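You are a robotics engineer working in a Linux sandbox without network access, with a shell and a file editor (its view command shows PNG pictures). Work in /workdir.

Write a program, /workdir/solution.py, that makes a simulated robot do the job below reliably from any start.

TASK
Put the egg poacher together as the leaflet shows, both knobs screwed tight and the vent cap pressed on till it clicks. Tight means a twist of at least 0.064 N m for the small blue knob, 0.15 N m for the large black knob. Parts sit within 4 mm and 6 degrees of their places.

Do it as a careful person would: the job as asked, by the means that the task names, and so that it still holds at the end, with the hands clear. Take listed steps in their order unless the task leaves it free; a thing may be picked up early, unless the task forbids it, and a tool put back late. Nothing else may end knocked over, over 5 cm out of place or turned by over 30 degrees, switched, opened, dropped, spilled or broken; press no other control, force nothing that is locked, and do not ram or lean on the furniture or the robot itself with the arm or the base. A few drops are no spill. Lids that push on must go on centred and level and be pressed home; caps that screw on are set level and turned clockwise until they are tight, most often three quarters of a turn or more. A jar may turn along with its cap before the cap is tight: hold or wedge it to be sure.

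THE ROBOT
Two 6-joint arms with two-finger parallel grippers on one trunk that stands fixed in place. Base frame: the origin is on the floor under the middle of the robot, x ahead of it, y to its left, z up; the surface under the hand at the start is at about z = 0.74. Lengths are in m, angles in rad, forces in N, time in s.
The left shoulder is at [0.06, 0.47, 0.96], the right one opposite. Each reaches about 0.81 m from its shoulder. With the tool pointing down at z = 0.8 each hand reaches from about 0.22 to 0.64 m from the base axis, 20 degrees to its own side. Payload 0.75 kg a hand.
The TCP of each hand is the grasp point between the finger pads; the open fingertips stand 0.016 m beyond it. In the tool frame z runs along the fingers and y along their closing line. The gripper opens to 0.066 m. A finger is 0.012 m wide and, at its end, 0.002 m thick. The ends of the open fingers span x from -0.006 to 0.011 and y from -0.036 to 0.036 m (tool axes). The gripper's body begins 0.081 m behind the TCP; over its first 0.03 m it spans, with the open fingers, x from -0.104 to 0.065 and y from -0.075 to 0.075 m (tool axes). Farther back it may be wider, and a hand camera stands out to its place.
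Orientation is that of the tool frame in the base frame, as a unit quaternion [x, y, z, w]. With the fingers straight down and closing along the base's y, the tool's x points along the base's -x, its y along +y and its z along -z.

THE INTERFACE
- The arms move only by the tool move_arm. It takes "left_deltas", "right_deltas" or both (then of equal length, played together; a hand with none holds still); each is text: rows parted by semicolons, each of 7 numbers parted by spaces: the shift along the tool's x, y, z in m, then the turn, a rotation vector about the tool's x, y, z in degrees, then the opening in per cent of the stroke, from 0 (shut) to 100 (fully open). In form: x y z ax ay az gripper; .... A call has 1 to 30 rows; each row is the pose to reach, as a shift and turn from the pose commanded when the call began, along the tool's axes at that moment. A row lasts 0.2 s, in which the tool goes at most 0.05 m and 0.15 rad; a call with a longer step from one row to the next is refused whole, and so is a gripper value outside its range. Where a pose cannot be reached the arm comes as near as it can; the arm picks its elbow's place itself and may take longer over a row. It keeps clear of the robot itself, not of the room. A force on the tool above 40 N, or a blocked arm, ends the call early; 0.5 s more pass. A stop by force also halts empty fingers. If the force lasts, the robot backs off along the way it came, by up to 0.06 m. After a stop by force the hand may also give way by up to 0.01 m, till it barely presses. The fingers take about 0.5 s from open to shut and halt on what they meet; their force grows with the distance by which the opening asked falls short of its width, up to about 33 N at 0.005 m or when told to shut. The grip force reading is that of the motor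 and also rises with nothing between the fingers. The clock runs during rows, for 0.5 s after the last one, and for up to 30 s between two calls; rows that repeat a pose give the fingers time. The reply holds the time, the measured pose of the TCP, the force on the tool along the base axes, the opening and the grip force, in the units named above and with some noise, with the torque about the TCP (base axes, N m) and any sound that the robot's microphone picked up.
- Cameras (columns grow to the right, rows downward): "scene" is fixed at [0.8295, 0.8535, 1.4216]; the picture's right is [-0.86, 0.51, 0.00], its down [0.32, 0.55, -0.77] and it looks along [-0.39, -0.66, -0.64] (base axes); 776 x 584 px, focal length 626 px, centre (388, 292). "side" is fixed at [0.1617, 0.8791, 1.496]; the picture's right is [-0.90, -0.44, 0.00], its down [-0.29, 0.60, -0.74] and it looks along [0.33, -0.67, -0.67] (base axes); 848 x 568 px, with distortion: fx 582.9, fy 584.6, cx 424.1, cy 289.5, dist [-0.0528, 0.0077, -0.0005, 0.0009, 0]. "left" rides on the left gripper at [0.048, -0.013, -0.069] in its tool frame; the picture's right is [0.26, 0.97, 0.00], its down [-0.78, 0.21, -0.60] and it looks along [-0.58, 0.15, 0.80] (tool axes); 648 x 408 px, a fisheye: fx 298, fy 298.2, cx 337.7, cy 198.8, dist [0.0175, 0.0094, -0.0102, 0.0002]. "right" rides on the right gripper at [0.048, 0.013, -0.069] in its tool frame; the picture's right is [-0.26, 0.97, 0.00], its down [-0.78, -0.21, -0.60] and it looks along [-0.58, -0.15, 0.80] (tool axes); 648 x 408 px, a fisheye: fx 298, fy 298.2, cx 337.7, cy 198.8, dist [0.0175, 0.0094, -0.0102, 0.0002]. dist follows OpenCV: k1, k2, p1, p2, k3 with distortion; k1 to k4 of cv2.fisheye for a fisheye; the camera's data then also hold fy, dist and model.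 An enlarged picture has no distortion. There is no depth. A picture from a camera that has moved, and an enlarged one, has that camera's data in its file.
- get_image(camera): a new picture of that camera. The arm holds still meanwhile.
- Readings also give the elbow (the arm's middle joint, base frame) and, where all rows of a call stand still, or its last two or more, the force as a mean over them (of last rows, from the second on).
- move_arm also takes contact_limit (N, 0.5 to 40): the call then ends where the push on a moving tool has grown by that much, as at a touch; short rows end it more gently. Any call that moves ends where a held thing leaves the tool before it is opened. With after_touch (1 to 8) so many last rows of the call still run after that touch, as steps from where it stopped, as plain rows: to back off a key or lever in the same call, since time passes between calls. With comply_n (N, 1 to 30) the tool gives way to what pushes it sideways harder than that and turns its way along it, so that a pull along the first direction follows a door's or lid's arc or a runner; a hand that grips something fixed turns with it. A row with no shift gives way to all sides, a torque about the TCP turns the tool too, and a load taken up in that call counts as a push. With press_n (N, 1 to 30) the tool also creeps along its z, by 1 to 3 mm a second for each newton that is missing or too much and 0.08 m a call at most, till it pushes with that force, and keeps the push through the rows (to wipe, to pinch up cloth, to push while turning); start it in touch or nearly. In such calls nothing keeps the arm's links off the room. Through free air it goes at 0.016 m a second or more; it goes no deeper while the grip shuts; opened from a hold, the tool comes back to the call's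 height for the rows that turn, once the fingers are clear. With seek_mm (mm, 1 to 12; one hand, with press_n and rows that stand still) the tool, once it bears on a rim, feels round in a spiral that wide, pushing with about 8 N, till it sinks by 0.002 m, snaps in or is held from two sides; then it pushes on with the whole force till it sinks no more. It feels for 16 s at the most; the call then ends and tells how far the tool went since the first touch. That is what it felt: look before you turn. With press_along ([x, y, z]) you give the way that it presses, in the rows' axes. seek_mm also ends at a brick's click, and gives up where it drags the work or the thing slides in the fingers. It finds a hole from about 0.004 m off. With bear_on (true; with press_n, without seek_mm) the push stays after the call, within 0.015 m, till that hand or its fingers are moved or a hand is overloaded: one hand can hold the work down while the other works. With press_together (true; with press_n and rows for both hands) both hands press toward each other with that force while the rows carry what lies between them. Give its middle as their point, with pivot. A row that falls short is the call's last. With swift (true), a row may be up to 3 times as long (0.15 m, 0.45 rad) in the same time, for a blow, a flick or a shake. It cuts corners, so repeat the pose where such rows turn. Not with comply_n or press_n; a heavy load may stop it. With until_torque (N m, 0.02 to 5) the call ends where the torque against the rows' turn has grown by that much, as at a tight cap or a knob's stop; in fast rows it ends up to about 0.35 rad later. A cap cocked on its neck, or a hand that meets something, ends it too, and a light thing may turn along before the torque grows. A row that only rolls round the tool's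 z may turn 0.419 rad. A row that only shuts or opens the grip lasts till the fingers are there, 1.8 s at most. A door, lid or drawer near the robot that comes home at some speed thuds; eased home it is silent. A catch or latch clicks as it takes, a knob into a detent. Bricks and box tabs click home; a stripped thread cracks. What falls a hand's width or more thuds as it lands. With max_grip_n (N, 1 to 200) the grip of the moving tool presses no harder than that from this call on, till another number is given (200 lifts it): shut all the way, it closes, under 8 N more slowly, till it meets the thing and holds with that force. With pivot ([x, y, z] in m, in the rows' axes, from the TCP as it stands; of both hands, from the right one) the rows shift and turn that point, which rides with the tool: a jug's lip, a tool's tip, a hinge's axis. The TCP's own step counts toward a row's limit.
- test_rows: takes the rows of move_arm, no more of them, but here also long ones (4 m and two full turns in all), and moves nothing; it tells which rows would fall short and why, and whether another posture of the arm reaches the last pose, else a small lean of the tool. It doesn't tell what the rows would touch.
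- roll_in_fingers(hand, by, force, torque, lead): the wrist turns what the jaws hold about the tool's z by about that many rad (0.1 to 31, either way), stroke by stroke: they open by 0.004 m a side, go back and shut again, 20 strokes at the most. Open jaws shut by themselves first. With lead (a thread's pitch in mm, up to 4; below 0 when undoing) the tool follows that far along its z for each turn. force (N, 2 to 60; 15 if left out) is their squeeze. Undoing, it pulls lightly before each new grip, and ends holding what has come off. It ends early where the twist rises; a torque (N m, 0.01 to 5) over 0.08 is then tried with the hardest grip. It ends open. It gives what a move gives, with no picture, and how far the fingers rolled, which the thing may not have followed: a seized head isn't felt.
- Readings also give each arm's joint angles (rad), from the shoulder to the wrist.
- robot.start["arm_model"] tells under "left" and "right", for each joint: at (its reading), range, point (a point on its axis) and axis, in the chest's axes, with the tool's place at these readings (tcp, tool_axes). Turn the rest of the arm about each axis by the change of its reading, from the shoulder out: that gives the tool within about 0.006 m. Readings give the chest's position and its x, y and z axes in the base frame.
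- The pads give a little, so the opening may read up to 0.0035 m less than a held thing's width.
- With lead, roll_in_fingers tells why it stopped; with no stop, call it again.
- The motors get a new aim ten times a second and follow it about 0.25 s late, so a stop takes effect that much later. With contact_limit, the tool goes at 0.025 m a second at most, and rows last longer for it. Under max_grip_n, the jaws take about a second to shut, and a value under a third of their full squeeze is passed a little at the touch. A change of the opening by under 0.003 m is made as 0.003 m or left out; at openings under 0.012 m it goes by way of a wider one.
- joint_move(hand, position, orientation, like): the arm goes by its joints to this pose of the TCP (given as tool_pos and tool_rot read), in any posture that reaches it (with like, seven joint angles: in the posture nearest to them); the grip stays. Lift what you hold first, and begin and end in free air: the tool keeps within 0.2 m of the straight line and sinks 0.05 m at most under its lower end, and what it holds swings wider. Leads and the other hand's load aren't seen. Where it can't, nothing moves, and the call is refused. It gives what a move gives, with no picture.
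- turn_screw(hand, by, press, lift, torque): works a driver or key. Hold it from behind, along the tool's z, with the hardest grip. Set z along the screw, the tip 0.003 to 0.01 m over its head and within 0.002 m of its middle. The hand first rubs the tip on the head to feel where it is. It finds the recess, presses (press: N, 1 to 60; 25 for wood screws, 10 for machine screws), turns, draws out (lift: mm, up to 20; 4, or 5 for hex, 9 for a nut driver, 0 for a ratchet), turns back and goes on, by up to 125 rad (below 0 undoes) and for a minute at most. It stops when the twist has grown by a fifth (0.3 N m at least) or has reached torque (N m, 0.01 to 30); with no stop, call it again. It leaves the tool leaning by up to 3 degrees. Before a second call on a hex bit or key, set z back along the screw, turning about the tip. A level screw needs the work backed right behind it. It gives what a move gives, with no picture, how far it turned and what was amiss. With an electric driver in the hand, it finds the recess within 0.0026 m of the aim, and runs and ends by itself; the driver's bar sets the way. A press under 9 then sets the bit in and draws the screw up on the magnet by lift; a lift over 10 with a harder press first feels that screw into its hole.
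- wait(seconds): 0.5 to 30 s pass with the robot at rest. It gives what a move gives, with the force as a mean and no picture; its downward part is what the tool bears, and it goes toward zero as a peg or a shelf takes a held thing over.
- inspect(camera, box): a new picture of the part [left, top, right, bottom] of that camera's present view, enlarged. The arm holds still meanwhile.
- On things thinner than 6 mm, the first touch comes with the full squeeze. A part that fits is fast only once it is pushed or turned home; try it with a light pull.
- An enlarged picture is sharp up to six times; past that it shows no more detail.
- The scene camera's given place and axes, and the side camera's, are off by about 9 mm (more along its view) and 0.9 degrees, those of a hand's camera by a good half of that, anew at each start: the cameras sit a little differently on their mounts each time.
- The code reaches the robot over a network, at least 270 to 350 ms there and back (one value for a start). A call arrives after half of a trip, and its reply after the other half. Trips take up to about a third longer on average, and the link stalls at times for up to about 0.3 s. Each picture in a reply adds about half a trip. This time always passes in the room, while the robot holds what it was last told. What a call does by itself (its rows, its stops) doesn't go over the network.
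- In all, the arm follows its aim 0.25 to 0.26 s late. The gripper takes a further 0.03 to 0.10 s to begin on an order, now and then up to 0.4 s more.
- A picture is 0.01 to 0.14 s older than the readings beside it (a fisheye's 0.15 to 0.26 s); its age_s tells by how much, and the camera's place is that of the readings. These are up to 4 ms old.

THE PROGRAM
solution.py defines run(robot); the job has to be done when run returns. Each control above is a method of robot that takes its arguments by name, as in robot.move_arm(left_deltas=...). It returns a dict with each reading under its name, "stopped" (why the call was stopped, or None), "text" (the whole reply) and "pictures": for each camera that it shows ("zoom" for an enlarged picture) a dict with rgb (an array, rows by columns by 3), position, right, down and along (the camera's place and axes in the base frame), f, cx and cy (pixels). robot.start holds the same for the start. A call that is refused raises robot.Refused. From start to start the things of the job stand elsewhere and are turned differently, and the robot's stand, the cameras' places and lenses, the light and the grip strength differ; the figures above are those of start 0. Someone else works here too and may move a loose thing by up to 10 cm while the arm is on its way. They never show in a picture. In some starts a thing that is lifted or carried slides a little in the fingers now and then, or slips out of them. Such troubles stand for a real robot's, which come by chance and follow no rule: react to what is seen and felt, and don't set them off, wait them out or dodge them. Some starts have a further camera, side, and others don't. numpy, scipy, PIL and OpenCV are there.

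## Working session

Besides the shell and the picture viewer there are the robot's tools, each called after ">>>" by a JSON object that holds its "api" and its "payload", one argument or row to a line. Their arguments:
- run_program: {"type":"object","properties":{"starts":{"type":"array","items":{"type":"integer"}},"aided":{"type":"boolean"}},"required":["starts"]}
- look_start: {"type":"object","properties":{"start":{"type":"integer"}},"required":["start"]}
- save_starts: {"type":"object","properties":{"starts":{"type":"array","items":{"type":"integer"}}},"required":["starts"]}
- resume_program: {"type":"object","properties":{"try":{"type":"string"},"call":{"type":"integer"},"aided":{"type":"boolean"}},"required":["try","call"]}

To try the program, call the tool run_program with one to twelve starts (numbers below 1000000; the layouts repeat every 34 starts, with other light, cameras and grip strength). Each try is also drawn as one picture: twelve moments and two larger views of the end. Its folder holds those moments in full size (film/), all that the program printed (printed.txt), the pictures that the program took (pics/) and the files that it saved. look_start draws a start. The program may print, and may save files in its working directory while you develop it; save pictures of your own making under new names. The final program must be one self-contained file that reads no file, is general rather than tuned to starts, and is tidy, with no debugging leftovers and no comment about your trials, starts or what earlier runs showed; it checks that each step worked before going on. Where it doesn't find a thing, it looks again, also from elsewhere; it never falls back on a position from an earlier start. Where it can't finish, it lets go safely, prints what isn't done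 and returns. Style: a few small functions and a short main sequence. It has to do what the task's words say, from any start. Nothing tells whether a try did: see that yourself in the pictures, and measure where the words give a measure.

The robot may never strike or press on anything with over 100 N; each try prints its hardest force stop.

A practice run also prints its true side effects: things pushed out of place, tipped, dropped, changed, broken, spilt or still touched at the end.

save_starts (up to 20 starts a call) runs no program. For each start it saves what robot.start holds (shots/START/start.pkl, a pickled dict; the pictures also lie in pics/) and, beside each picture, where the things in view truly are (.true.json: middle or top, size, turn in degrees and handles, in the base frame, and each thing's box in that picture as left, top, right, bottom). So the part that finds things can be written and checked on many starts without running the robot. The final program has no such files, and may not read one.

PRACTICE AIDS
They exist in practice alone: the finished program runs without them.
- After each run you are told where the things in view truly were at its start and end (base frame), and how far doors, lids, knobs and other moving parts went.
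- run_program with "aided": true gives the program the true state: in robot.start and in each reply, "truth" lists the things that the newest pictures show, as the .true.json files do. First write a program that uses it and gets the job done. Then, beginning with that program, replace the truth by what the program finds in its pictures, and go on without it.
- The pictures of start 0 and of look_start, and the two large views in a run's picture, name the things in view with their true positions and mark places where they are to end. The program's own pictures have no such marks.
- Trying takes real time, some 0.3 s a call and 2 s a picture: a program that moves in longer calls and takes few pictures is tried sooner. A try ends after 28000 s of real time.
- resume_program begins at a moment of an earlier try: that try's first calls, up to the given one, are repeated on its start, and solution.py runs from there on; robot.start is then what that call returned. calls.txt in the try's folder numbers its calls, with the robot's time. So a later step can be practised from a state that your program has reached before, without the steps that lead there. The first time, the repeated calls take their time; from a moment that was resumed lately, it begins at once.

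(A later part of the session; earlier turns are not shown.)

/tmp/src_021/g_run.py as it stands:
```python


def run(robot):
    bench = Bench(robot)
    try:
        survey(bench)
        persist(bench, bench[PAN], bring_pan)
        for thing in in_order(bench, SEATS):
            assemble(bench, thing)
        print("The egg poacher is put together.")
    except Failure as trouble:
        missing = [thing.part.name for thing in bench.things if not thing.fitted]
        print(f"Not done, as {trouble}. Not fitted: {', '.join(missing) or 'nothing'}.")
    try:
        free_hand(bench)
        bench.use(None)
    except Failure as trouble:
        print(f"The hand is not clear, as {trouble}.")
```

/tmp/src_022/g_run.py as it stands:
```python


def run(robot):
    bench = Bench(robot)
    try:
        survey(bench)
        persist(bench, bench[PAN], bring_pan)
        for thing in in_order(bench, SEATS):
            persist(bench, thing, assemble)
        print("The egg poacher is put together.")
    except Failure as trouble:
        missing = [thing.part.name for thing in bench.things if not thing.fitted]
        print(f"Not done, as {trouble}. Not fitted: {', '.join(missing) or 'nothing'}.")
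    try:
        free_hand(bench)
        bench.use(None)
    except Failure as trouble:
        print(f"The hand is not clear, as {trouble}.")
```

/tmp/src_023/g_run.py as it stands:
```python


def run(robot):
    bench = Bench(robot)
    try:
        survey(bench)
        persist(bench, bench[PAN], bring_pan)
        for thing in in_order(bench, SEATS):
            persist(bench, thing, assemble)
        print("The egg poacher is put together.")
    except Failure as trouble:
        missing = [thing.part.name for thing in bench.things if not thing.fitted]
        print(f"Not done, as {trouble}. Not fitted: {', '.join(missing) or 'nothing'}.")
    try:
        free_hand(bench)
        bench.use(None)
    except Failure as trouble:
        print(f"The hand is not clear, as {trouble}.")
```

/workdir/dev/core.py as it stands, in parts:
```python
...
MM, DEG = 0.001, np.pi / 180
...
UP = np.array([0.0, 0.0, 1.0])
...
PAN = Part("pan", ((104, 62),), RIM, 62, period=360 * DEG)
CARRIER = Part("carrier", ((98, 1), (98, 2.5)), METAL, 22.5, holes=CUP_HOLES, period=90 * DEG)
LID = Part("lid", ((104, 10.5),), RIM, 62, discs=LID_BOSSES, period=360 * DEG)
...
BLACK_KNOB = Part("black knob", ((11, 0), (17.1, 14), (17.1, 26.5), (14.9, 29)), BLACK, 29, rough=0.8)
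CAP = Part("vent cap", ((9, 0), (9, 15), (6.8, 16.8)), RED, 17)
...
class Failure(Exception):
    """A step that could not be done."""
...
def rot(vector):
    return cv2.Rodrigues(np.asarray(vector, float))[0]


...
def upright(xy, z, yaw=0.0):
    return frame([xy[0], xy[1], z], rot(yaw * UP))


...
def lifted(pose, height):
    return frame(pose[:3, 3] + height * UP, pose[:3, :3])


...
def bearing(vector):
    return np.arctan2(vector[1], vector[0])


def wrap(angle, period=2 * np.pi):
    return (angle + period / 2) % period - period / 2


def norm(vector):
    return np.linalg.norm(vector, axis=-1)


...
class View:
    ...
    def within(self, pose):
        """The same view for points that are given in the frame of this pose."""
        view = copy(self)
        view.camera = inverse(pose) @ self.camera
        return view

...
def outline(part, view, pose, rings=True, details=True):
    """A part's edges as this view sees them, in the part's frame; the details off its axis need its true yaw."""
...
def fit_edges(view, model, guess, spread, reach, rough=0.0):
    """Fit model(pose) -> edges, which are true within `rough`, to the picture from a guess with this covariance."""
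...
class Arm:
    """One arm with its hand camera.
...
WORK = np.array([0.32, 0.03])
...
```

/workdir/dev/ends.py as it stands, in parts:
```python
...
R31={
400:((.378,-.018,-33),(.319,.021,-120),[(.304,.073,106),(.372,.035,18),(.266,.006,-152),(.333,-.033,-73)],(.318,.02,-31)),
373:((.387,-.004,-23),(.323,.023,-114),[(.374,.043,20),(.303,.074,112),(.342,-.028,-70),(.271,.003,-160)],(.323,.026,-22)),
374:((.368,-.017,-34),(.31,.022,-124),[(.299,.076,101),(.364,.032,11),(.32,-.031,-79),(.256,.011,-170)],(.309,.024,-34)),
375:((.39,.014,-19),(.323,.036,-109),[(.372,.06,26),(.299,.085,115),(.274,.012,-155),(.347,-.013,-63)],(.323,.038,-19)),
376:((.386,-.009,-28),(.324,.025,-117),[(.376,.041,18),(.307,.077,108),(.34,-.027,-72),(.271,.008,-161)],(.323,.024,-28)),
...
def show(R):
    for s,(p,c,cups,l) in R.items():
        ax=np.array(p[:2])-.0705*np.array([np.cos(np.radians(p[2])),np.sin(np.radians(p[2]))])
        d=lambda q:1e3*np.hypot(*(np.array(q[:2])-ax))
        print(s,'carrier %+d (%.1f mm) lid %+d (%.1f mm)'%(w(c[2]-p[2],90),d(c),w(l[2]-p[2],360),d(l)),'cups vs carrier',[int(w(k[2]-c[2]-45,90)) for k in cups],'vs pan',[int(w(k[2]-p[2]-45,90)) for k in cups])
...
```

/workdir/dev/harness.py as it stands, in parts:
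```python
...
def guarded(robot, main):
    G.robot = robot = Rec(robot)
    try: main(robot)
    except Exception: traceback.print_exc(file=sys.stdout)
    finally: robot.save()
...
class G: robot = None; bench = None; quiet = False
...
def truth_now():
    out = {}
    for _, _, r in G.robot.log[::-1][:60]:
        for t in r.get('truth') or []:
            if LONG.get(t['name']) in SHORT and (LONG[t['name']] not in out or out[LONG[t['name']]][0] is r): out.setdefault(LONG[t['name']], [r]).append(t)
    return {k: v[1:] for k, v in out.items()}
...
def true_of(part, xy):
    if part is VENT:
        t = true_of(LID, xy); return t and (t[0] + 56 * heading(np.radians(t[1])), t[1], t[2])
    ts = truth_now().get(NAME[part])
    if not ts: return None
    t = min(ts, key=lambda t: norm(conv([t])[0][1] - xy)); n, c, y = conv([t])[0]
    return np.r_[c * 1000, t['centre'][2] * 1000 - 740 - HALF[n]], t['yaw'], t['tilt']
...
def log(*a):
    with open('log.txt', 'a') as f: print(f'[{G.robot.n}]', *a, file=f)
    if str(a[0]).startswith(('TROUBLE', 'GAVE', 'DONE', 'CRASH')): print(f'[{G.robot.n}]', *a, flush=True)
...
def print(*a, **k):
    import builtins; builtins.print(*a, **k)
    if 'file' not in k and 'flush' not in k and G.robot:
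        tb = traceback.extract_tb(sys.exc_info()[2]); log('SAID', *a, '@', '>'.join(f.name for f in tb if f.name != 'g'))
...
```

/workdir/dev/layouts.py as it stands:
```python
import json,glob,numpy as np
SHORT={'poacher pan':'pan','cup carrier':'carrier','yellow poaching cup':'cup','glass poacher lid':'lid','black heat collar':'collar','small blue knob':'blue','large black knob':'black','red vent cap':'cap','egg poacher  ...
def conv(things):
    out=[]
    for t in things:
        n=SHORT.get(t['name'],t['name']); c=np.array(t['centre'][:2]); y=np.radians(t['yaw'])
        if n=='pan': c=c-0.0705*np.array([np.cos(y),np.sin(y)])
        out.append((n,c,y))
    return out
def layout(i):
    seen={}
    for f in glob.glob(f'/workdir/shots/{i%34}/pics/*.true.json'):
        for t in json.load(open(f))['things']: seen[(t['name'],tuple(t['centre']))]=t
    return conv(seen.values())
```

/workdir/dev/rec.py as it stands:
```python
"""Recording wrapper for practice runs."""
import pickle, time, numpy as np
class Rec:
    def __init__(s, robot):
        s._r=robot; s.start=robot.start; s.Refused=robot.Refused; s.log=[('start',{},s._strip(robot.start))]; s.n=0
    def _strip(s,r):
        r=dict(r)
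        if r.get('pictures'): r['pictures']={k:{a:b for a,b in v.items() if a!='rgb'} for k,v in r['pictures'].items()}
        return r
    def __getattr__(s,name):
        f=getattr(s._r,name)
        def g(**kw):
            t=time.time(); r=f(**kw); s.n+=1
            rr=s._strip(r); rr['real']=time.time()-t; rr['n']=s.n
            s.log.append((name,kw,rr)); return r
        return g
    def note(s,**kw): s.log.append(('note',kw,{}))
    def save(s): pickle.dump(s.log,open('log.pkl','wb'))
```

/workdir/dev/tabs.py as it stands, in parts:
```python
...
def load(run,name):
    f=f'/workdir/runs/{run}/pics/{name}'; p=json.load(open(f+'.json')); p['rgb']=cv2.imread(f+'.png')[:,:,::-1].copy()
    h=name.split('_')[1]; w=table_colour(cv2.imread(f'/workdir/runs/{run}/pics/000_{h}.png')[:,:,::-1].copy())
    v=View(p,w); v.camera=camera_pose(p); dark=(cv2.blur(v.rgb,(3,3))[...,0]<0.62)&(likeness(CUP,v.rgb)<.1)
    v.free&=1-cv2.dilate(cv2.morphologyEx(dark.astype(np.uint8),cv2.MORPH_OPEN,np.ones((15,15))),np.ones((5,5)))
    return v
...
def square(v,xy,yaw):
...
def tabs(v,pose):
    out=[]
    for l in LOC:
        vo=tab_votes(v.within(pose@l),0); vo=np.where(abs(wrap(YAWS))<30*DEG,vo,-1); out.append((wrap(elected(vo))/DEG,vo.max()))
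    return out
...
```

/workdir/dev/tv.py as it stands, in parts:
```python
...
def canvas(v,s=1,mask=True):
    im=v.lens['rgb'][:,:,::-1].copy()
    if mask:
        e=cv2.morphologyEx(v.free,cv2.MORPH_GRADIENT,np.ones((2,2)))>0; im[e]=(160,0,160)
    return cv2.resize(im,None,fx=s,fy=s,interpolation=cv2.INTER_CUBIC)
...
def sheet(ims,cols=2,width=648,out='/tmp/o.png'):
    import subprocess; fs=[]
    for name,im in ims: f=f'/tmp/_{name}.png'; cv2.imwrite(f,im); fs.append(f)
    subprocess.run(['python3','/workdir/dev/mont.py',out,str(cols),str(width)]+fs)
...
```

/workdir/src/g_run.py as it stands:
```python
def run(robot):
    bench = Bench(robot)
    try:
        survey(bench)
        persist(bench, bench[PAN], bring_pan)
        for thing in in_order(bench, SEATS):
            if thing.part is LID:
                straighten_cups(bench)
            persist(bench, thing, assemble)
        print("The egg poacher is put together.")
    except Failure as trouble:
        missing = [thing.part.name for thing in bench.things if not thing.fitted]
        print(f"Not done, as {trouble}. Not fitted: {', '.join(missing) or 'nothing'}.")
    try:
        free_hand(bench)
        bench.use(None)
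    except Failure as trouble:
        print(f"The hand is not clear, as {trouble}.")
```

View /tmp/o.png

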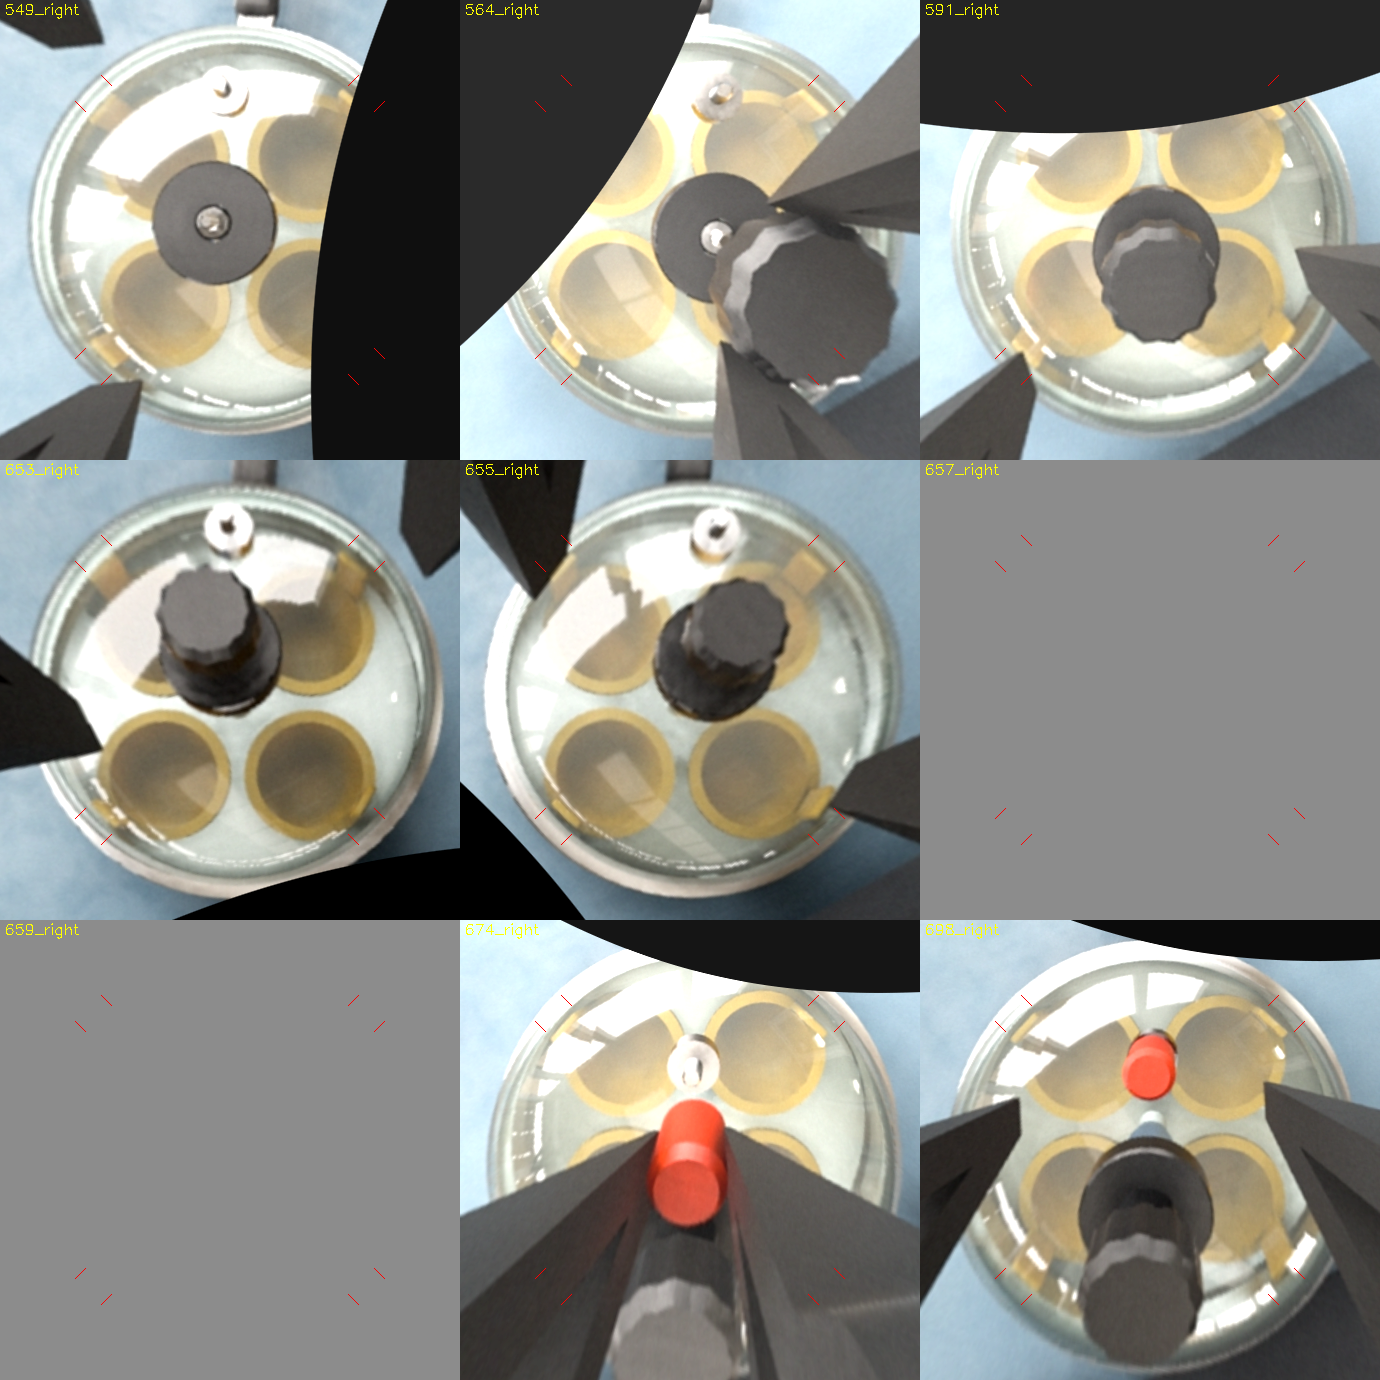

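```bash
cd /workdir; export OMP_NUM_THREADS=1; cat > /tmp/lidpos.py <<'E'
import sys; sys.path.insert(0,'/workdir/dev')
from tabs import *
s=int(sys.argv[1]); c=R31[s][1]; ims=[]; Rz=rot(c[2]*DEG*UP)
for n in sys.argv[2:]:
    v=load(f'031_start{s}',n); f=square(v,np.array(c[:2]),c[2]*DEG); w=v.within(f.pose)
    g=upright((0,0),.0335,(R31[s][3][2]-c[2])*DEG); best=None
    for dz in (0,.006,.015):
        l=fit_edges(w,lambda p:outline(LID,w,p),lifted(g,dz),np.diag([.004,.004,.004,.03,.03,.05])**2,14)
        if best is None or l.match>best.match: best=l
    l=best
    print(n,'match %.2f'%f.match,' '.join('%+5.1f(%.2f)'%t for t in tabs(v,f.pose)),'| lid',Rz@(l.pose[:3,3]-g[:3,3])*1e3,'tilt',Rz@l.pose[:3,2]*[57.3,57.3,0],'m %.2f'%l.match)
    im=canvas(v,1,False); show(im,w,LID,l.pose); ims.append((n,im))
sheet(ims,3,560,'/tmp/o.png')
E
python3 /tmp/lidpos.py 382 446_right 449_right 459_right 472_right 491_right 506_right 536_right; python3 /tmp/lidpos.py 400 516_right 529_right 534_right 544_right 549_right 564_right 568_right 582_right 584_right 591_right 653_right; cat dev/harness.py
```

```text
446_right match 0.41 -22.0(-0.09)  +0.5(0.30)  -1.1(0.76)  +0.0(0.00) | lid [ 0.4 -0.1 -3.7] tilt [0.5 1.3 0. ] m 0.34
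449_right match 0.39  +5.4(-0.32)  -1.5(0.22)  -1.5(0.75)  +0.0(0.00) | lid [-0.2  4.1 11.3] tilt [ 0.8 -0.5  0. ] m 0.34
459_right match 0.38  -2.4(0.36)  -8.2(0.39)  +6.5(0.78)  +0.0(0.00) | lid [-0.7  0.8  0.3] tilt [0.5 0.2 0. ] m 0.52
472_right match 0.28  +4.3(0.05) -12.2(0.01)  +0.0(0.00)  -0.6(0.23) | lid [-0.3 -0.3  1. ] tilt [ 1.8 -0.   0. ] m 0.58
491_right match 0.20  -3.0(0.14) +15.7(0.16)  +0.0(0.00)  -3.4(0.26) | lid [-2.3 -1.2  1.9] tilt [-0.2 -0.4  0. ] m 0.60
506_right match 0.45  +0.0(0.00) -11.3(0.45)  +0.0(0.00)  -5.2(0.17) | lid [-1.2 -0.6  0.7] tilt [-0.7 -1.6  0. ] m 0.40
536_right match 0.29 +14.8(0.12)  -9.2(0.34)  +6.1(0.45)  +0.9(0.22) | lid [-1.6  1.8 -2. ] tilt [0.6 0.7 0. ] m 0.38
516_right match 0.45  +0.0(0.00)  -0.5(0.80)  -0.5(0.78)  +2.3(0.91) | lid [-1.  -0.9  0.2] tilt [ 1.  -1.9  0. ] m 0.35
529_right match 0.25  +7.5(0.47) -14.9(0.16) +17.7(0.29)  +0.0(0.00) | lid [-0.8 -0.1 -1.3] tilt [ 1.3 -2.2  0. ] m 0.55
534_right match 0.23  +6.1(0.46) -17.8(0.08)  +3.1(0.21)  +0.0(0.00) | lid [-1.9  0.2 -0.3] tilt [ 0.9 -1.2  0. ] m 0.46
544_right match 0.21  +6.9(0.54)  +6.0(0.30) +11.2(0.22)  +0.0(0.00) | lid [-1.8  2.1  0.4] tilt [ 1.3 -1.7  0. ] m 0.33
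549_right match 0.34 +12.2(0.30)  +4.3(0.44)  -0.5(0.91)  +0.0(0.00) | lid [-0.9 -3.3  1.1] tilt [ 1.  -0.7  0. ] m 0.55
564_right match 0.37  +3.1(0.86)  +0.0(0.00)  -2.7(0.95)  +0.0(0.00) | lid [ 1.  -0.6  1.1] tilt [3.9 2.3 0. ] m 0.55
568_right match 0.30  +3.1(0.68)  +0.0(0.00)  -1.5(0.97)  +2.8(0.09) | lid [-2.3 -3.1  2. ] tilt [0.9 0.4 0. ] m 0.45
582_right match 0.36  +3.3(0.35)  +4.7(0.37) +12.6(0.08) +12.8(0.06) | lid [-1.6 -2.4  1. ] tilt [-0.6 -1.7  0. ] m 0.29
584_right match 0.36  +3.4(0.40)  +3.7(0.36) +12.7(0.12) -16.1(0.18) | lid [-0.4  1.  -0.1] tilt [-0.9  1.1  0. ] m 0.28
591_right match 0.48  +0.7(0.40) +14.6(0.12)  -1.7(0.83) +15.2(0.81) | lid [-0.8 -1.8  0.4] tilt [ 1.8 -1.   0. ] m 0.39
653_right match 0.41  +2.3(0.85)  +3.2(0.72)  -1.1(0.76) -10.4(0.46) | lid [-2.2 -2.1  2.8] tilt [ 0.1 -0.8  0. ] m 0.40


# ---------------------------------------------------------------- dev harness
import sys, pickle, traceback, time
sys.path.insert(0, '/workdir/dev')
from rec import Rec
from layouts import conv, layout, SHORT as LONG
np.set_printoptions(precision=1, suppress=True, linewidth=200)
SHORT = dict(pan=PAN, carrier=CARRIER, lid=LID, cup=CUP, collar=COLLAR, blue=BLUE_KNOB, black=BLACK_KNOB, cap=CAP)
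_look = Arm.look
def look_and_save(self):
    view = _look(self)
    n = self.robot.n
    cv2.imwrite(f'i{n:04d}.png', view.lens['rgb'][:, :, ::-1])
    self.robot.note(view=n, arm=self.name, q=view.q, opening=view.opening, error=self.error.copy(), spread=self.error_spread.copy(), mount=self.mount, white=self.white)
    return view
Arm.look = look_and_save
def say(robot, *a): print(f'[{robot.n}]', *a, flush=True)
def dump(bench, name):
    arms = [{k: (v and bench.things.index(v) if k == 'load' else v) for k, v in a.__dict__.items() if k not in ('robot', 'reading')} for a in bench.arms]
    things = [{**t.__dict__, 'part': t.part.name} for t in bench.things]
    n = bench.left.robot.n
    pickle.dump(dict(arms=arms, things=things, busy=bench.busy and bench.busy.name, n=n, places=getattr(bench, 'places', None), room=getattr(bench, 'room', None), reserved=bench.reserved), open(f'state_{name}.pkl', 'wb'))
    log('checkpoint', name)
def restore(robot, name):
    import glob
    S = [(pickle.load(open(f, 'rb')), f) for f in sorted(glob.glob(f'/workdir/runs/*/state_{name}.pkl'), reverse=True)]
    s, f = min(S, key=lambda s: round(sum(abs(a['q'] - np.array(robot.start[a['name'] + '_joint angles'])[JOINTS]).sum() for a in s[0]['arms']), 3))
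    print('restored', f, s['n']); bench = Bench.__new__(Bench); arms = []
    reply = robot.wait(seconds=0.5); robot.n = s['n'] + 1
    for d in s['arms']:
        a = Arm.__new__(Arm); a.__dict__.update(d); a.robot = robot; a.reading = reply; arms.append(a)
    bench.left, bench.right = bench.arms = tuple(arms); parts = {p.name: p for p in (*SHORT.values(), VENT)}
    bench.things = [Thing(**{k: v for k, v in {**t, 'part': parts[t['part']]}.items() if k in Thing.__dataclass_fields__}) for t in s['things']]
    bench.busy = {a.name: a for a in arms}.get(s['busy']); bench.witness = None
    bench.places, bench.room, bench.reserved = s.get('places'), s.get('room'), s.get('reserved')
    for a in arms: a.load = None if a.load is None else bench.things[a.load]
    G.bench = bench
    return bench
def true_things(robot):
    t = robot.start['truth']; t = t['things'] if isinstance(t, dict) else t
    return [Thing(SHORT[n], upright(c, TABLE, y)) for n, c, y in conv(t) if n in SHORT]
def guarded(robot, main):
    G.robot = robot = Rec(robot)
    try: main(robot)
    except Exception: traceback.print_exc(file=sys.stdout)
    finally: robot.save()
def tr(robot, reply=None):
    """short truth from a fresh look"""
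    t = (reply or robot.get_image(camera='scene')).get('truth'); t = t['things'] if isinstance(t, dict) else t
    return t
def brief(things, *names):
    return ' | '.join(f"{t['name'].split()[-1]} {np.array(t['centre']) * 1000} y{t['yaw']} t{t['tilt']}" for t in things if any(n in t['name'] for n in names))
def force(arm): return np.array(arm.reading.get(arm.name + '_mean force', arm.read('force')))
class G: robot = None; bench = None; quiet = False
NAME = {v: k for k, v in SHORT.items()}
HALF = dict(pan=31, carrier=11.25, lid=31, cup=24.5, collar=4, blue=10.5, black=14.5, cap=8.5)
def truth_now():
    out = {}
    for _, _, r in G.robot.log[::-1][:60]:
        for t in r.get('truth') or []:
            if LONG.get(t['name']) in SHORT and (LONG[t['name']] not in out or out[LONG[t['name']]][0] is r): out.setdefault(LONG[t['name']], [r]).append(t)
    return {k: v[1:] for k, v in out.items()}
NAME[VENT] = 'vent'
def true_of(part, xy):
    if part is VENT:
        t = true_of(LID, xy); return t and (t[0] + 56 * heading(np.radians(t[1])), t[1], t[2])
    ts = truth_now().get(NAME[part])
    if not ts: return None
    t = min(ts, key=lambda t: norm(conv([t])[0][1] - xy)); n, c, y = conv([t])[0]
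    return np.r_[c * 1000, t['centre'][2] * 1000 - 740 - HALF[n]], t['yaw'], t['tilt']
def vs_truth(part, pose):
    t = true_of(part, pose[:2, 3])
    if t is None: return ''
    o = f"err {(pose[:3, 3] - TABLE * UP) * 1000 - t[0]}"
    if part.period: o += ' yaw %.0f' % np.degrees(wrap(bearing(pose[:, 0]) - t[1] * DEG, part.period))
    return o + (f' TILT {t[2]}' if t[2] > 1 else '')
def vs_seat(part, xy):
    base, radius, height, _ = SEATS[part]; t, b = true_of(part, xy), true_of(base, xy)
    if t is None or b is None: return ''
    turns = [b[1] + 45 + 90 * k for k in range(4)] if part is CUP else [b[1]]
    turn = min(turns, key=lambda a: norm(t[0] - b[0] - radius * heading(np.radians(a))))
    o = f"TRUE off seat {t[0] - b[0] - radius * heading(np.radians(turn)) - height * UP} tilt {t[2]}"
    return o + (' yaw %.0f' % np.degrees(wrap((t[1] - turn) * DEG, part.period)) if part.period else '')
def extra(arm):
    return ' '.join(l for l in arm.reading['text'].split('\n') if not l.startswith(('left_', 'right_', 'time_s', 'chest', 'truth', 'left joints', 'right joints', 'stops so')))[:330]
def log(*a):
    with open('log.txt', 'a') as f: print(f'[{G.robot.n}]', *a, file=f)
    if str(a[0]).startswith(('TROUBLE', 'GAVE', 'DONE', 'CRASH')): print(f'[{G.robot.n}]', *a, flush=True)
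def wrapped(name, after, owner=None):
    f = getattr(owner, name) if owner else globals()[name]
    def g(*a, **k):
        r = f(*a, **k)
        try: after(r, *a, **k)
        except Exception: traceback.print_exc(file=sys.stdout)
        return r
    setattr(owner, name, g) if owner else globals().__setitem__(name, g)
G.fits = []
def remember(r, *a, **k): G.fit = r; G.fits = G.fits[-5:] + [r]
wrapped('fit_edges', remember)
_update = Thing.update
def update(self, view, fit): G.used = fit; _update(self, view, fit)
Thing.update = update
_examine = examine
def examine(bench, thing, *a):
    G.robot.note(examine=bench.things.index(thing), things=[(t.part.name, t.pose.copy(), t.level, t.fitted) for t in bench.things]); return _examine(bench, thing, *a)
def after_sight(ok, bench, arm, thing, view, slack, least=0):
    f = G.used if ok else G.fit
    log(' sight', arm.name[0], thing.part.name, 'slack %.0f' % (slack * 1000), ok, 'm %.2f s %.2f' % (f.match, f.shown), vs_truth(thing.part, thing.pose), 'votes %.2f' % np.max(thing.votes) if thing.part.period else '')
wrapped('sight', after_sight)
_measure = measure_load
def measure_load(arm, view):
    before = arm.held; G.robot.note(load=arm.load.part.name, held=arm.held); G.fits = []; r = _measure(arm, view)
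    if not G.fits: G.fits = [fit_part(view, LID, arm.tool @ arm.held, MM)]
    f = G.fits[0]
    log(' load', arm.name[0], arm.load.part.name, 'open %.1f' % (1000 * arm.read('opening')), 'm', '/'.join('%.2f' % f.match for f in G.fits), 's %.2f' % f.shown, 'change', twist_between(before, inverse(arm.tool) @ f.pose if arm.load.part is LID else arm.held) * [1000, 1000, 1000, 57, 57, 57], vs_truth(arm.load.part, arm.tool @ arm.held)); return r
wrapped('pick', lambda arm, bench, thing, choose: log('PICKED', arm.name, thing.part.name, 'lean %.0f' % np.degrees(np.arccos(min(1, -arm.tool[2, 2])))))
def after_offer(seat, bench, arm):
    log('OFFERED', arm.load.part.name, 'believed', (arm.tool @ arm.held - seat)[:3, 3] * 1000, vs_seat(arm.load.part, seat[:2, 3])); G.seat = seat; G.part = arm.load.part
wrapped('offer', after_offer)
def state(arm):
    part = arm.load.part
    if G.seat is None or G.part is not part: return vs_truth(part, arm.tool @ arm.held)
    return f"bel {(arm.tool @ arm.held - G.seat)[:3, 3] * 1000} {vs_seat(part, G.seat[:2, 3])} F {force(arm).round()} op {1000 * arm.read('opening'):.1f}"
G.seat = None
wrapped('stir', lambda r, arm, m, w: log('  stir', w, state(arm)), Arm)
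wrapped('bear', lambda r, arm, n: arm.load and log('  bear', n, state(arm)), Arm)
wrapped('descend', lambda r, arm, seat: log('  descended', state(arm)))
wrapped('release', lambda r, arm: arm.load and log('  released', state(arm)))
wrapped('set_aside', lambda r, bench, thing: log('SET ASIDE', thing.part.name, thing.xy * 1000, vs_truth(thing.part, thing.pose)))
wrapped('locate', lambda r, bench, thing, views, least: log('POSTURE', thing.part.name, r, 'level %.0f' % ((thing.level - TABLE) * 1000), 'tilt %.0f head %.0f' % (np.degrees(np.arccos(thing.pose[2, 2].clip(-1, 1))), np.degrees(bearing(thing.pose[:, 2]))), 'middle', apply(thing.pose, thing.part.height * MM / 2 * UP) * 1000, 'TRUE', [(np.array(t['centre']) * 1000, t['tilt']) for t in truth_now().get(NAME[thing.part], [])]))
wrapped('note_fall', lambda r, bench, arm: log('FELL', arm.load.part.name, arm.load.pose[:3, 3] * 1000, vs_truth(arm.load.part, arm.load.pose)))
wrapped('drag_pan', lambda r, bench, pan: log('DRAGGED', pan.xy * 1000, vs_truth(PAN, pan.pose)))
def after_install(r, bench, thing):
    log('INSTALLED', thing.part.name, vs_seat(thing.part, thing.xy), 't %.0f' % bench.busy.reading['time_s']); G.seat = None; dump(bench, f'{NAME[thing.part]}{sum(t.fitted for t in bench.things)}')
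wrapped('install', after_install)
_take = Arm.take_in
def take_in(self, reply):
    _take(self, reply)
    if G.robot and extra(self).strip() and not G.quiet: log('  !', extra(self)[:200])
Arm.take_in = take_in
def which(robot):
    pan = [x for x in conv(robot.start['truth']) if x[0] in ('pan', 'carrier', 'lid')]
    return min(range(34), key=lambda i: sum(norm(c - x[1]) for n, c, y in layout(i) for x in pan if x[0] == n))
def angles(arm, knob):
    k, b, p = (true_of(x, knob.xy) for x in (knob.part, SEATS[knob.part][0], PAN))
    return 'q6 %.0f lag %.0f Tz %.2f Fz %.0f op %.1f knob %.0f base %.0f pan %.0f z %.1f hand %s' % (np.degrees(arm.q @ arm.clockwise), 1000 * (arm.command - arm.q) @ arm.clockwise, arm.read('ft_torque')[2], force(arm)[2], 1000 * arm.read('opening'), k[1], b[1], p[1], k[0][2] - b[0][2] - SEATS[knob.part][2], (arm.tool[:3, 3] - TABLE * UP) * 1000 - k[0]) + (f' TILT {b[2]}' if b[2] > 1 else '')
def after_glide(r, arm, change, rows, **o):
    if rows == 30:
        knob = arm.load or min((t for t in G.bench.things if t.part in TWISTS), key=lambda t: norm(t.pose[:3, 3] - arm.tool[:3, 3]))
        log('  turned %.0f' % np.degrees(change @ arm.clockwise), o, 'free' if r else 'STOP', angles(arm, knob))
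wrapped('glide', after_glide, Arm)
def whole(bench):
    return ' ; '.join(f"{NAME[t.part]} {vs_seat(t.part, t.xy)[14:]}" for t in bench.stack if t.part not in (PAN, VENT)) + f" ; pan {true_of(PAN, WORK)[0][:2]}"
def after_square(r, bench, knob):
    log('FASTENED', whole(bench)); dump(bench, 'fastened_' + NAME[knob.part])
wrapped('fasten', after_square)
def after_skew(r, bench, knob):
    b, p = (true_of(x, knob.xy) for x in (SEATS[knob.part][0], PAN))
    log('SKEW believed %.1f true %.0f' % (np.degrees(r), np.degrees(wrap((b[1] - p[1]) * DEG, SEATS[knob.part][0].period))), 'pan', vs_truth(PAN, bench[PAN].pose), 'votes %.2f %.2f' % (np.max(bench[PAN].votes), np.max(bench[SEATS[knob.part][0]].votes)))
wrapped('skew', after_skew)
wrapped('start_thread', lambda r, bench, arm, seat: log('CAUGHT' if r else 'MISSED', off(arm, bench[SEATS[arm.load.part][0]].pose)[:2] * 1000, state(arm)))
wrapped('lower', lambda r, bench, arm, seat: log('DOWN' if r else 'MISSED', state(arm)))
wrapped('sink', lambda r, arm, n: arm.load or log('  pressed', n, 'F', force(arm).round(), vs_seat(CAP, arm.tool[:2, 3]), 'tip', (apply(arm.tool, np.array([3.5, 0, 15.8]) * MM) - G.bench[CAP].pose[:3, 3]) * 1000))
wrapped('press_home', lambda r, bench, cap: log('PRESSED', vs_seat(CAP, cap.xy)))
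wrapped('screw_tight', lambda r, bench, knob: (log('TIGHT', angles(bench.busy, knob)), dump(bench, 'tight_' + NAME[knob.part])))
wrapped('survey', lambda r, bench: (dump(bench, 'survey'), [log('  ', t.part.name, vs_truth(t.part, t.pose)) for t in bench.things]))
wrapped('bring_pan', lambda r, bench, pan: dump(bench, 'dragged'))
_init = Bench.__init__
def bench_init(self, robot): _init(self, robot); G.bench = self
Bench.__init__ = bench_init
def print(*a, **k):
    import builtins; builtins.print(*a, **k)
    if 'file' not in k and 'flush' not in k and G.robot:
        tb = traceback.extract_tb(sys.exc_info()[2]); log('SAID', *a, '@', '>'.join(f.name for f in tb if f.name != 'g'))
_on_stud = on_stud
def on_stud(bench, arm):
    seen, real = [], globals()['off']
    def spy(a, pose):
        r = real(a, pose); part = a.load.part
        t, b, p = (true_of(x, pose[:2, 3]) for x in (part, SEATS[part][0], PAN))
        seen.append((r[:2] * 1000, t and b and t[0] - b[0] - SEATS[part][2] * UP, p and p[0][:2], a.tool[:2, 3] * 1000)); return r
    globals()['off'] = spy
    try: ok = _on_stud(bench, arm)
    finally: globals()['off'] = real
    log('ONSTUD', ok, *(f'bel {s[0]} true {s[1]} pan {s[2]} hand {s[3]} |' for s in seen))
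    if not ok and all(s[1] is not None and norm(s[1][:2]) < 1.2 and s[1][2] < 7 for s in seen):
        log('OVERRIDE'); return True
    return ok
```

View /tmp/o.png

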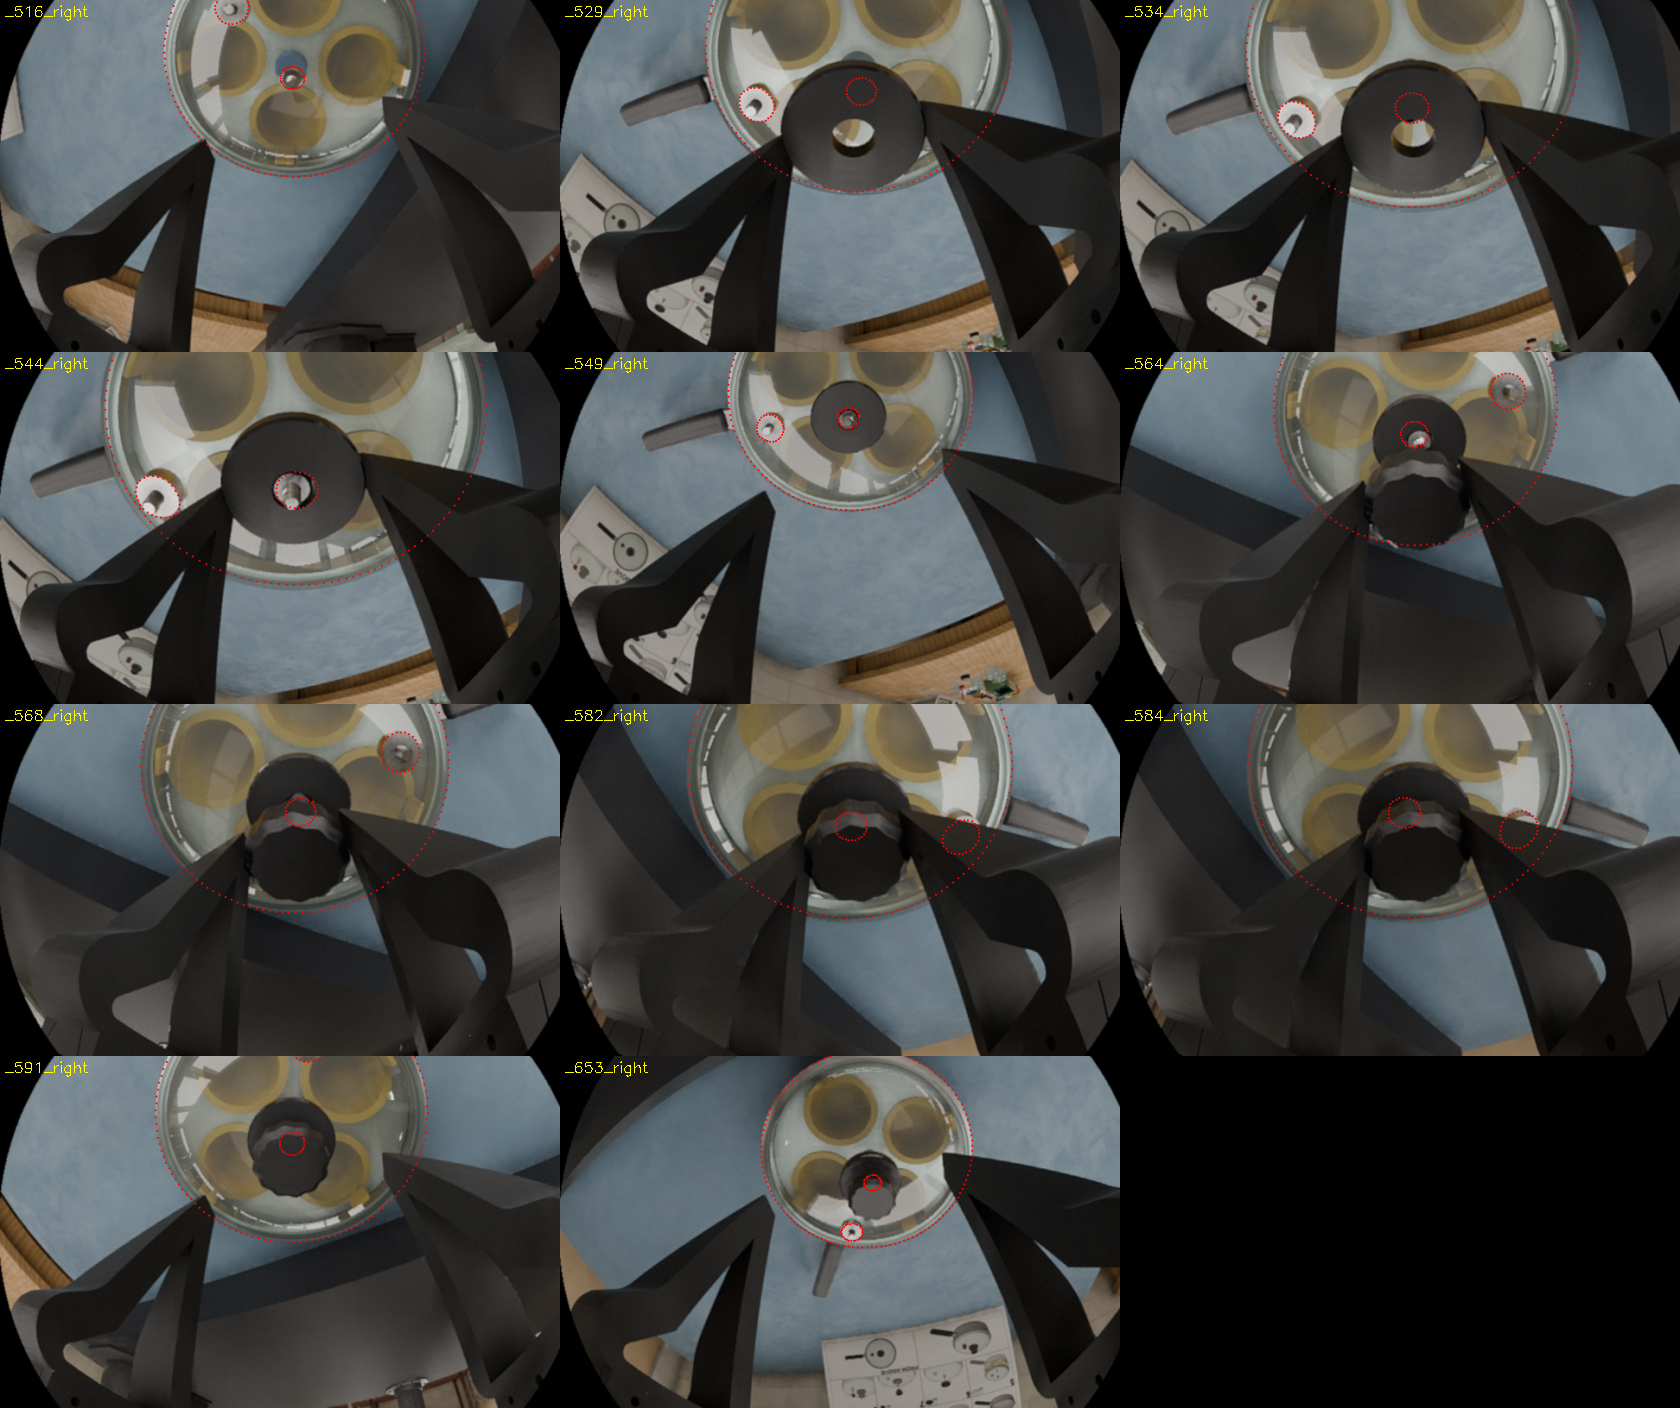

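```bash
cd /workdir; export OMP_NUM_THREADS=1; cat dev/rec.py; tail -25 dev/x13.py; cat > dev/watch.py <<'E'

# ---- log lid and cups after every move once the cups are in
def cups_now():
    T = truth_now(); p = true_of(PAN, WORK); c = true_of(CARRIER, WORK); l = true_of(LID, WORK)
    if not (p and c and l): return 'no truth'
    o = f"pan {p[0][:2]} y{p[1]} t{p[2]} car {c[0] - p[0] - 46 * UP} y{wrap(c[1] - p[1], 90):.0f} t{c[2]} lid {l[0] - p[0] - 56 * UP} y{wrap(l[1] - p[1], 360):.0f} t{l[2]} cups"
    for t in sorted(T.get('cup', []), key=lambda t: bearing(np.array(t['centre'][:2]) * 1000 - c[0][:2])):
        d = np.array(t['centre']) * 1000 - c[0] - [0, 0, 740]
        o += f" [{np.degrees(bearing(d)):.0f}: r{norm(d[:2]):.1f} z{d[2] - 1:.1f} y{wrap(t['yaw'] - c[1] - 45, 90):+.0f} t{t['tilt']:.0f}]"
    return o
_send2 = Arm.send
def send2(self, commands, opening=None, **o):
    _send2(self, commands, opening, **o)
    if G.bench and sum(t.fitted for t in G.bench.things) >= 7:
        try: log('   W', sys._getframe(1).f_code.co_name, sys._getframe(2).f_code.co_name, cups_now())
        except Exception: traceback.print_exc(file=sys.stdout)
Arm.send = send2
E
cat > dev/x14.py <<'E'

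_run = run
_assemble = assemble
def assemble(bench, thing):
    if thing.part is CAP: raise Failure('enough')
    _assemble(bench, thing)
def screw_tight(bench, knob, real=screw_tight):
    if knob.part is BLACK_KNOB: raise KeyboardInterrupt
    real(bench, knob)
def run(robot):
    def main(r):
        try: _run(r)
        except KeyboardInterrupt: pass
    guarded(robot, main)
E
bash dev/build.sh src/g_run.py dev/harness.py dev/watch.py dev/x14.py; timeout 300 python3 dev/smoke.py 1 2>&1 | tail -5; grep " W " /tmp/smoke/log.txt | tail -2
```

```text
"""Recording wrapper for practice runs."""
import pickle, time, numpy as np
class Rec:
    def __init__(s, robot):
        s._r=robot; s.start=robot.start; s.Refused=robot.Refused; s.log=[('start',{},s._strip(robot.start))]; s.n=0
    def _strip(s,r):
        r=dict(r)
        if r.get('pictures'): r['pictures']={k:{a:b for a,b in v.items() if a!='rgb'} for k,v in r['pictures'].items()}
        return r
    def __getattr__(s,name):
        f=getattr(s._r,name)
        def g(**kw):
            t=time.time(); r=f(**kw); s.n+=1
            rr=s._strip(r); rr['real']=time.time()-t; rr['n']=s.n
            s.log.append((name,kw,rr)); return r
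        return g
    def note(s,**kw): s.log.append(('note',kw,{}))
    def save(s): pickle.dump(s.log,open('log.pkl','wb'))

import re, pickle
def run(robot):
    bench = Bench(robot); out = []
    for arm, y in ((bench.left, 0.086), (bench.right, -0.21)):
        origin = inverse(arm.chain(arm.command)[0])
        for opening in (100, 40):
          for z, lean in ((0.02, 0), (0.05, 0), (0.02, 20)):
            for yaw in range(0, 360, 30):
                rows, xs = [], np.arange(0.33, 0.165, -0.007)
                tool = lambda x, z: frame([x, y, TABLE + z], rot([0, lean * DEG, 0]) @ rot(yaw * DEG * UP) @ DOWN)
                for pose in [tool(0.36, 0.2), tool(0.36, z)] + [tool(x, z) for x in xs]:
                    p = origin @ pose; rows.append(np.r_[p[:3, 3], rotvec(p[:3, :3]) / DEG, opening])
                try: r = robot.test_rows(**{arm.name + '_deltas': ';'.join(' '.join('%.5f' % v for v in row) for row in rows)})['text']
                except robot.Refused as e: r = 'REFUSED ' + str(e)
                out.append((arm.name, opening, z, lean, yaw, r))
    pickle.dump(out, open('probe.pkl', 'wb')); print(out[0][-1][:900]); print([k for k in robot.test_rows(left_deltas='0 0 0 0 0 0 100')])
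smoke ended, robot time 679, cpu 16
[417]    W send grip pan [501.3  51.2] y-29.0 t0 car [ 13.7 273.8 -46.2] y-41 t0 lid [  26.7 -200.2  -56. ] y-87 t0 cups [-27: r170.4 z23.2 y+16 t0] [42: r263.4 z23.2 y+4 t0] [101: r201.6 z23.2 y+26 t0] [132: r260.7 z23.2 y-20 t0]
[418]    W send follow pan [501.3  51.2] y-29.0 t0 car [ 13.7 273.8 -46.2] y-41 t0 lid [  26.7 -200.2  -56. ] y-87 t0 cups [-27: r170.4 z23.2 y+16 t0] [42: r263.4 z23.2 y+4 t0] [101: r201.6 z23.2 y+26 t0] [132: r260.7 z23.2 y-20 t0]
```

>>> {"api": "run_program", "payload": {
  "starts": [382,400],
  "aided": true
}}

```text
start 382: the program ran to its end; ended at 910 s after 479 calls; force stops 0; side effects: none; picture: runs/032_start382/film.png
truly, at the start (base frame, m): poacher pan middle [0.578, -0.06, 0.771], turned -34.0 degrees; cup carrier middle [0.474, 0.253, 0.751], turned -41.0 degrees; yellow poaching cup middle [0.456, 0.486, 0.764], turned -60.0 degrees; yellow poaching cup middle [0.653, 0.476, 0.764], turned -16.0 degrees; yellow poaching cup middle [0.664, 0.28, 0.764], turned -177.0 degrees; yellow poaching cup middle [0.66, 0.129, 0.764], turned 179.0 degrees; glass poacher lid middle [0.52, -0.27, 0.771], turned -130.0 degrees; black heat collar middle [0.636, -0.514, 0.744], turned -110.0 degrees; small blue knob middle [0.29, -0.044, 0.75], turned -110.0 degrees; large black knob middle [0.281, -0.375, 0.754], turned 76.0 degrees; red vent cap middle [0.483, -0.447, 0.748], turned 166.0 degrees
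truly, at the end (base frame, m): poacher pan middle [0.376, -0.01, 0.771], turned -31.0 degrees; cup carrier middle [0.315, 0.027, 0.797], turned -36.0 degrees; yellow poaching cup middle [0.305, 0.081, 0.787], turned 97.0 degrees; yellow poaching cup middle [0.369, 0.036, 0.787], turned 7.0 degrees; yellow poaching cup middle [0.26, 0.018, 0.787], turned -171.0 degrees; yellow poaching cup middle [0.324, -0.027, 0.787], turned -83.0 degrees; glass poacher lid middle [0.314, 0.027, 0.827], turned -32.0 degrees; black heat collar middle [0.314, 0.027, 0.846], turned -43.0 degrees; small blue knob middle [0.315, 0.027, 0.812], turned 56.0 degrees; large black knob middle [0.314, 0.027, 0.87], turned -45.0 degrees; red vent cap middle [0.483, -0.447, 0.748], turned 166.0 degrees

start 400: the program ran to its end; ended at 1097 s after 577 calls; force stops 0; side effects: none; picture: runs/032_start400/film.png
truly, at the start (base frame, m): poacher pan middle [0.578, -0.159, 0.771], turned -34.0 degrees; cup carrier middle [0.526, 0.12, 0.751], turned -71.0 degrees; yellow poaching cup middle [0.328, 0.101, 0.764], turned -113.0 degrees; yellow poaching cup middle [0.489, 0.304, 0.764], turned -176.0 degrees; yellow poaching cup middle [0.693, 0.344, 0.764], turned -67.0 degrees; yellow poaching cup middle [0.645, 0.015, 0.764], turned 180.0 degrees; glass poacher lid middle [0.415, -0.291, 0.771], turned -130.0 degrees; black heat collar middle [0.421, -0.614, 0.744], turned 154.0 degrees; small blue knob middle [0.273, -0.088, 0.75], turned 139.0 degrees; large black knob middle [0.439, -0.509, 0.754], turned 90.0 degrees; red vent cap middle [0.694, -0.412, 0.748], turned -146.0 degrees
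truly, at the end (base frame, m): poacher pan middle [0.371, -0.018, 0.771], turned -33.0 degrees; cup carrier middle [0.311, 0.019, 0.797], turned -124.0 degrees; yellow poaching cup middle [0.301, 0.073, 0.789], turned 103.0 degrees; yellow poaching cup middle [0.365, 0.03, 0.787], turned 12.0 degrees; yellow poaching cup middle [0.257, 0.008, 0.787], turned -169.0 degrees; yellow poaching cup middle [0.322, -0.036, 0.787], turned -80.0 degrees; glass poacher lid middle [0.313, 0.017, 0.83], turned -33.0 degrees; black heat collar middle [0.312, 0.017, 0.849], turned -126.0 degrees; small blue knob middle [0.311, 0.019, 0.812], turned -45.0 degrees; large black knob middle [0.312, 0.018, 0.872], turned 1.0 degrees; red vent cap middle [0.694, -0.412, 0.748], turned -146.0 degrees
Trying again, as the left arm was stopped: stopped in row 3 (left hand): the held thing left the tool; the commanded pose is now the measured one.
```

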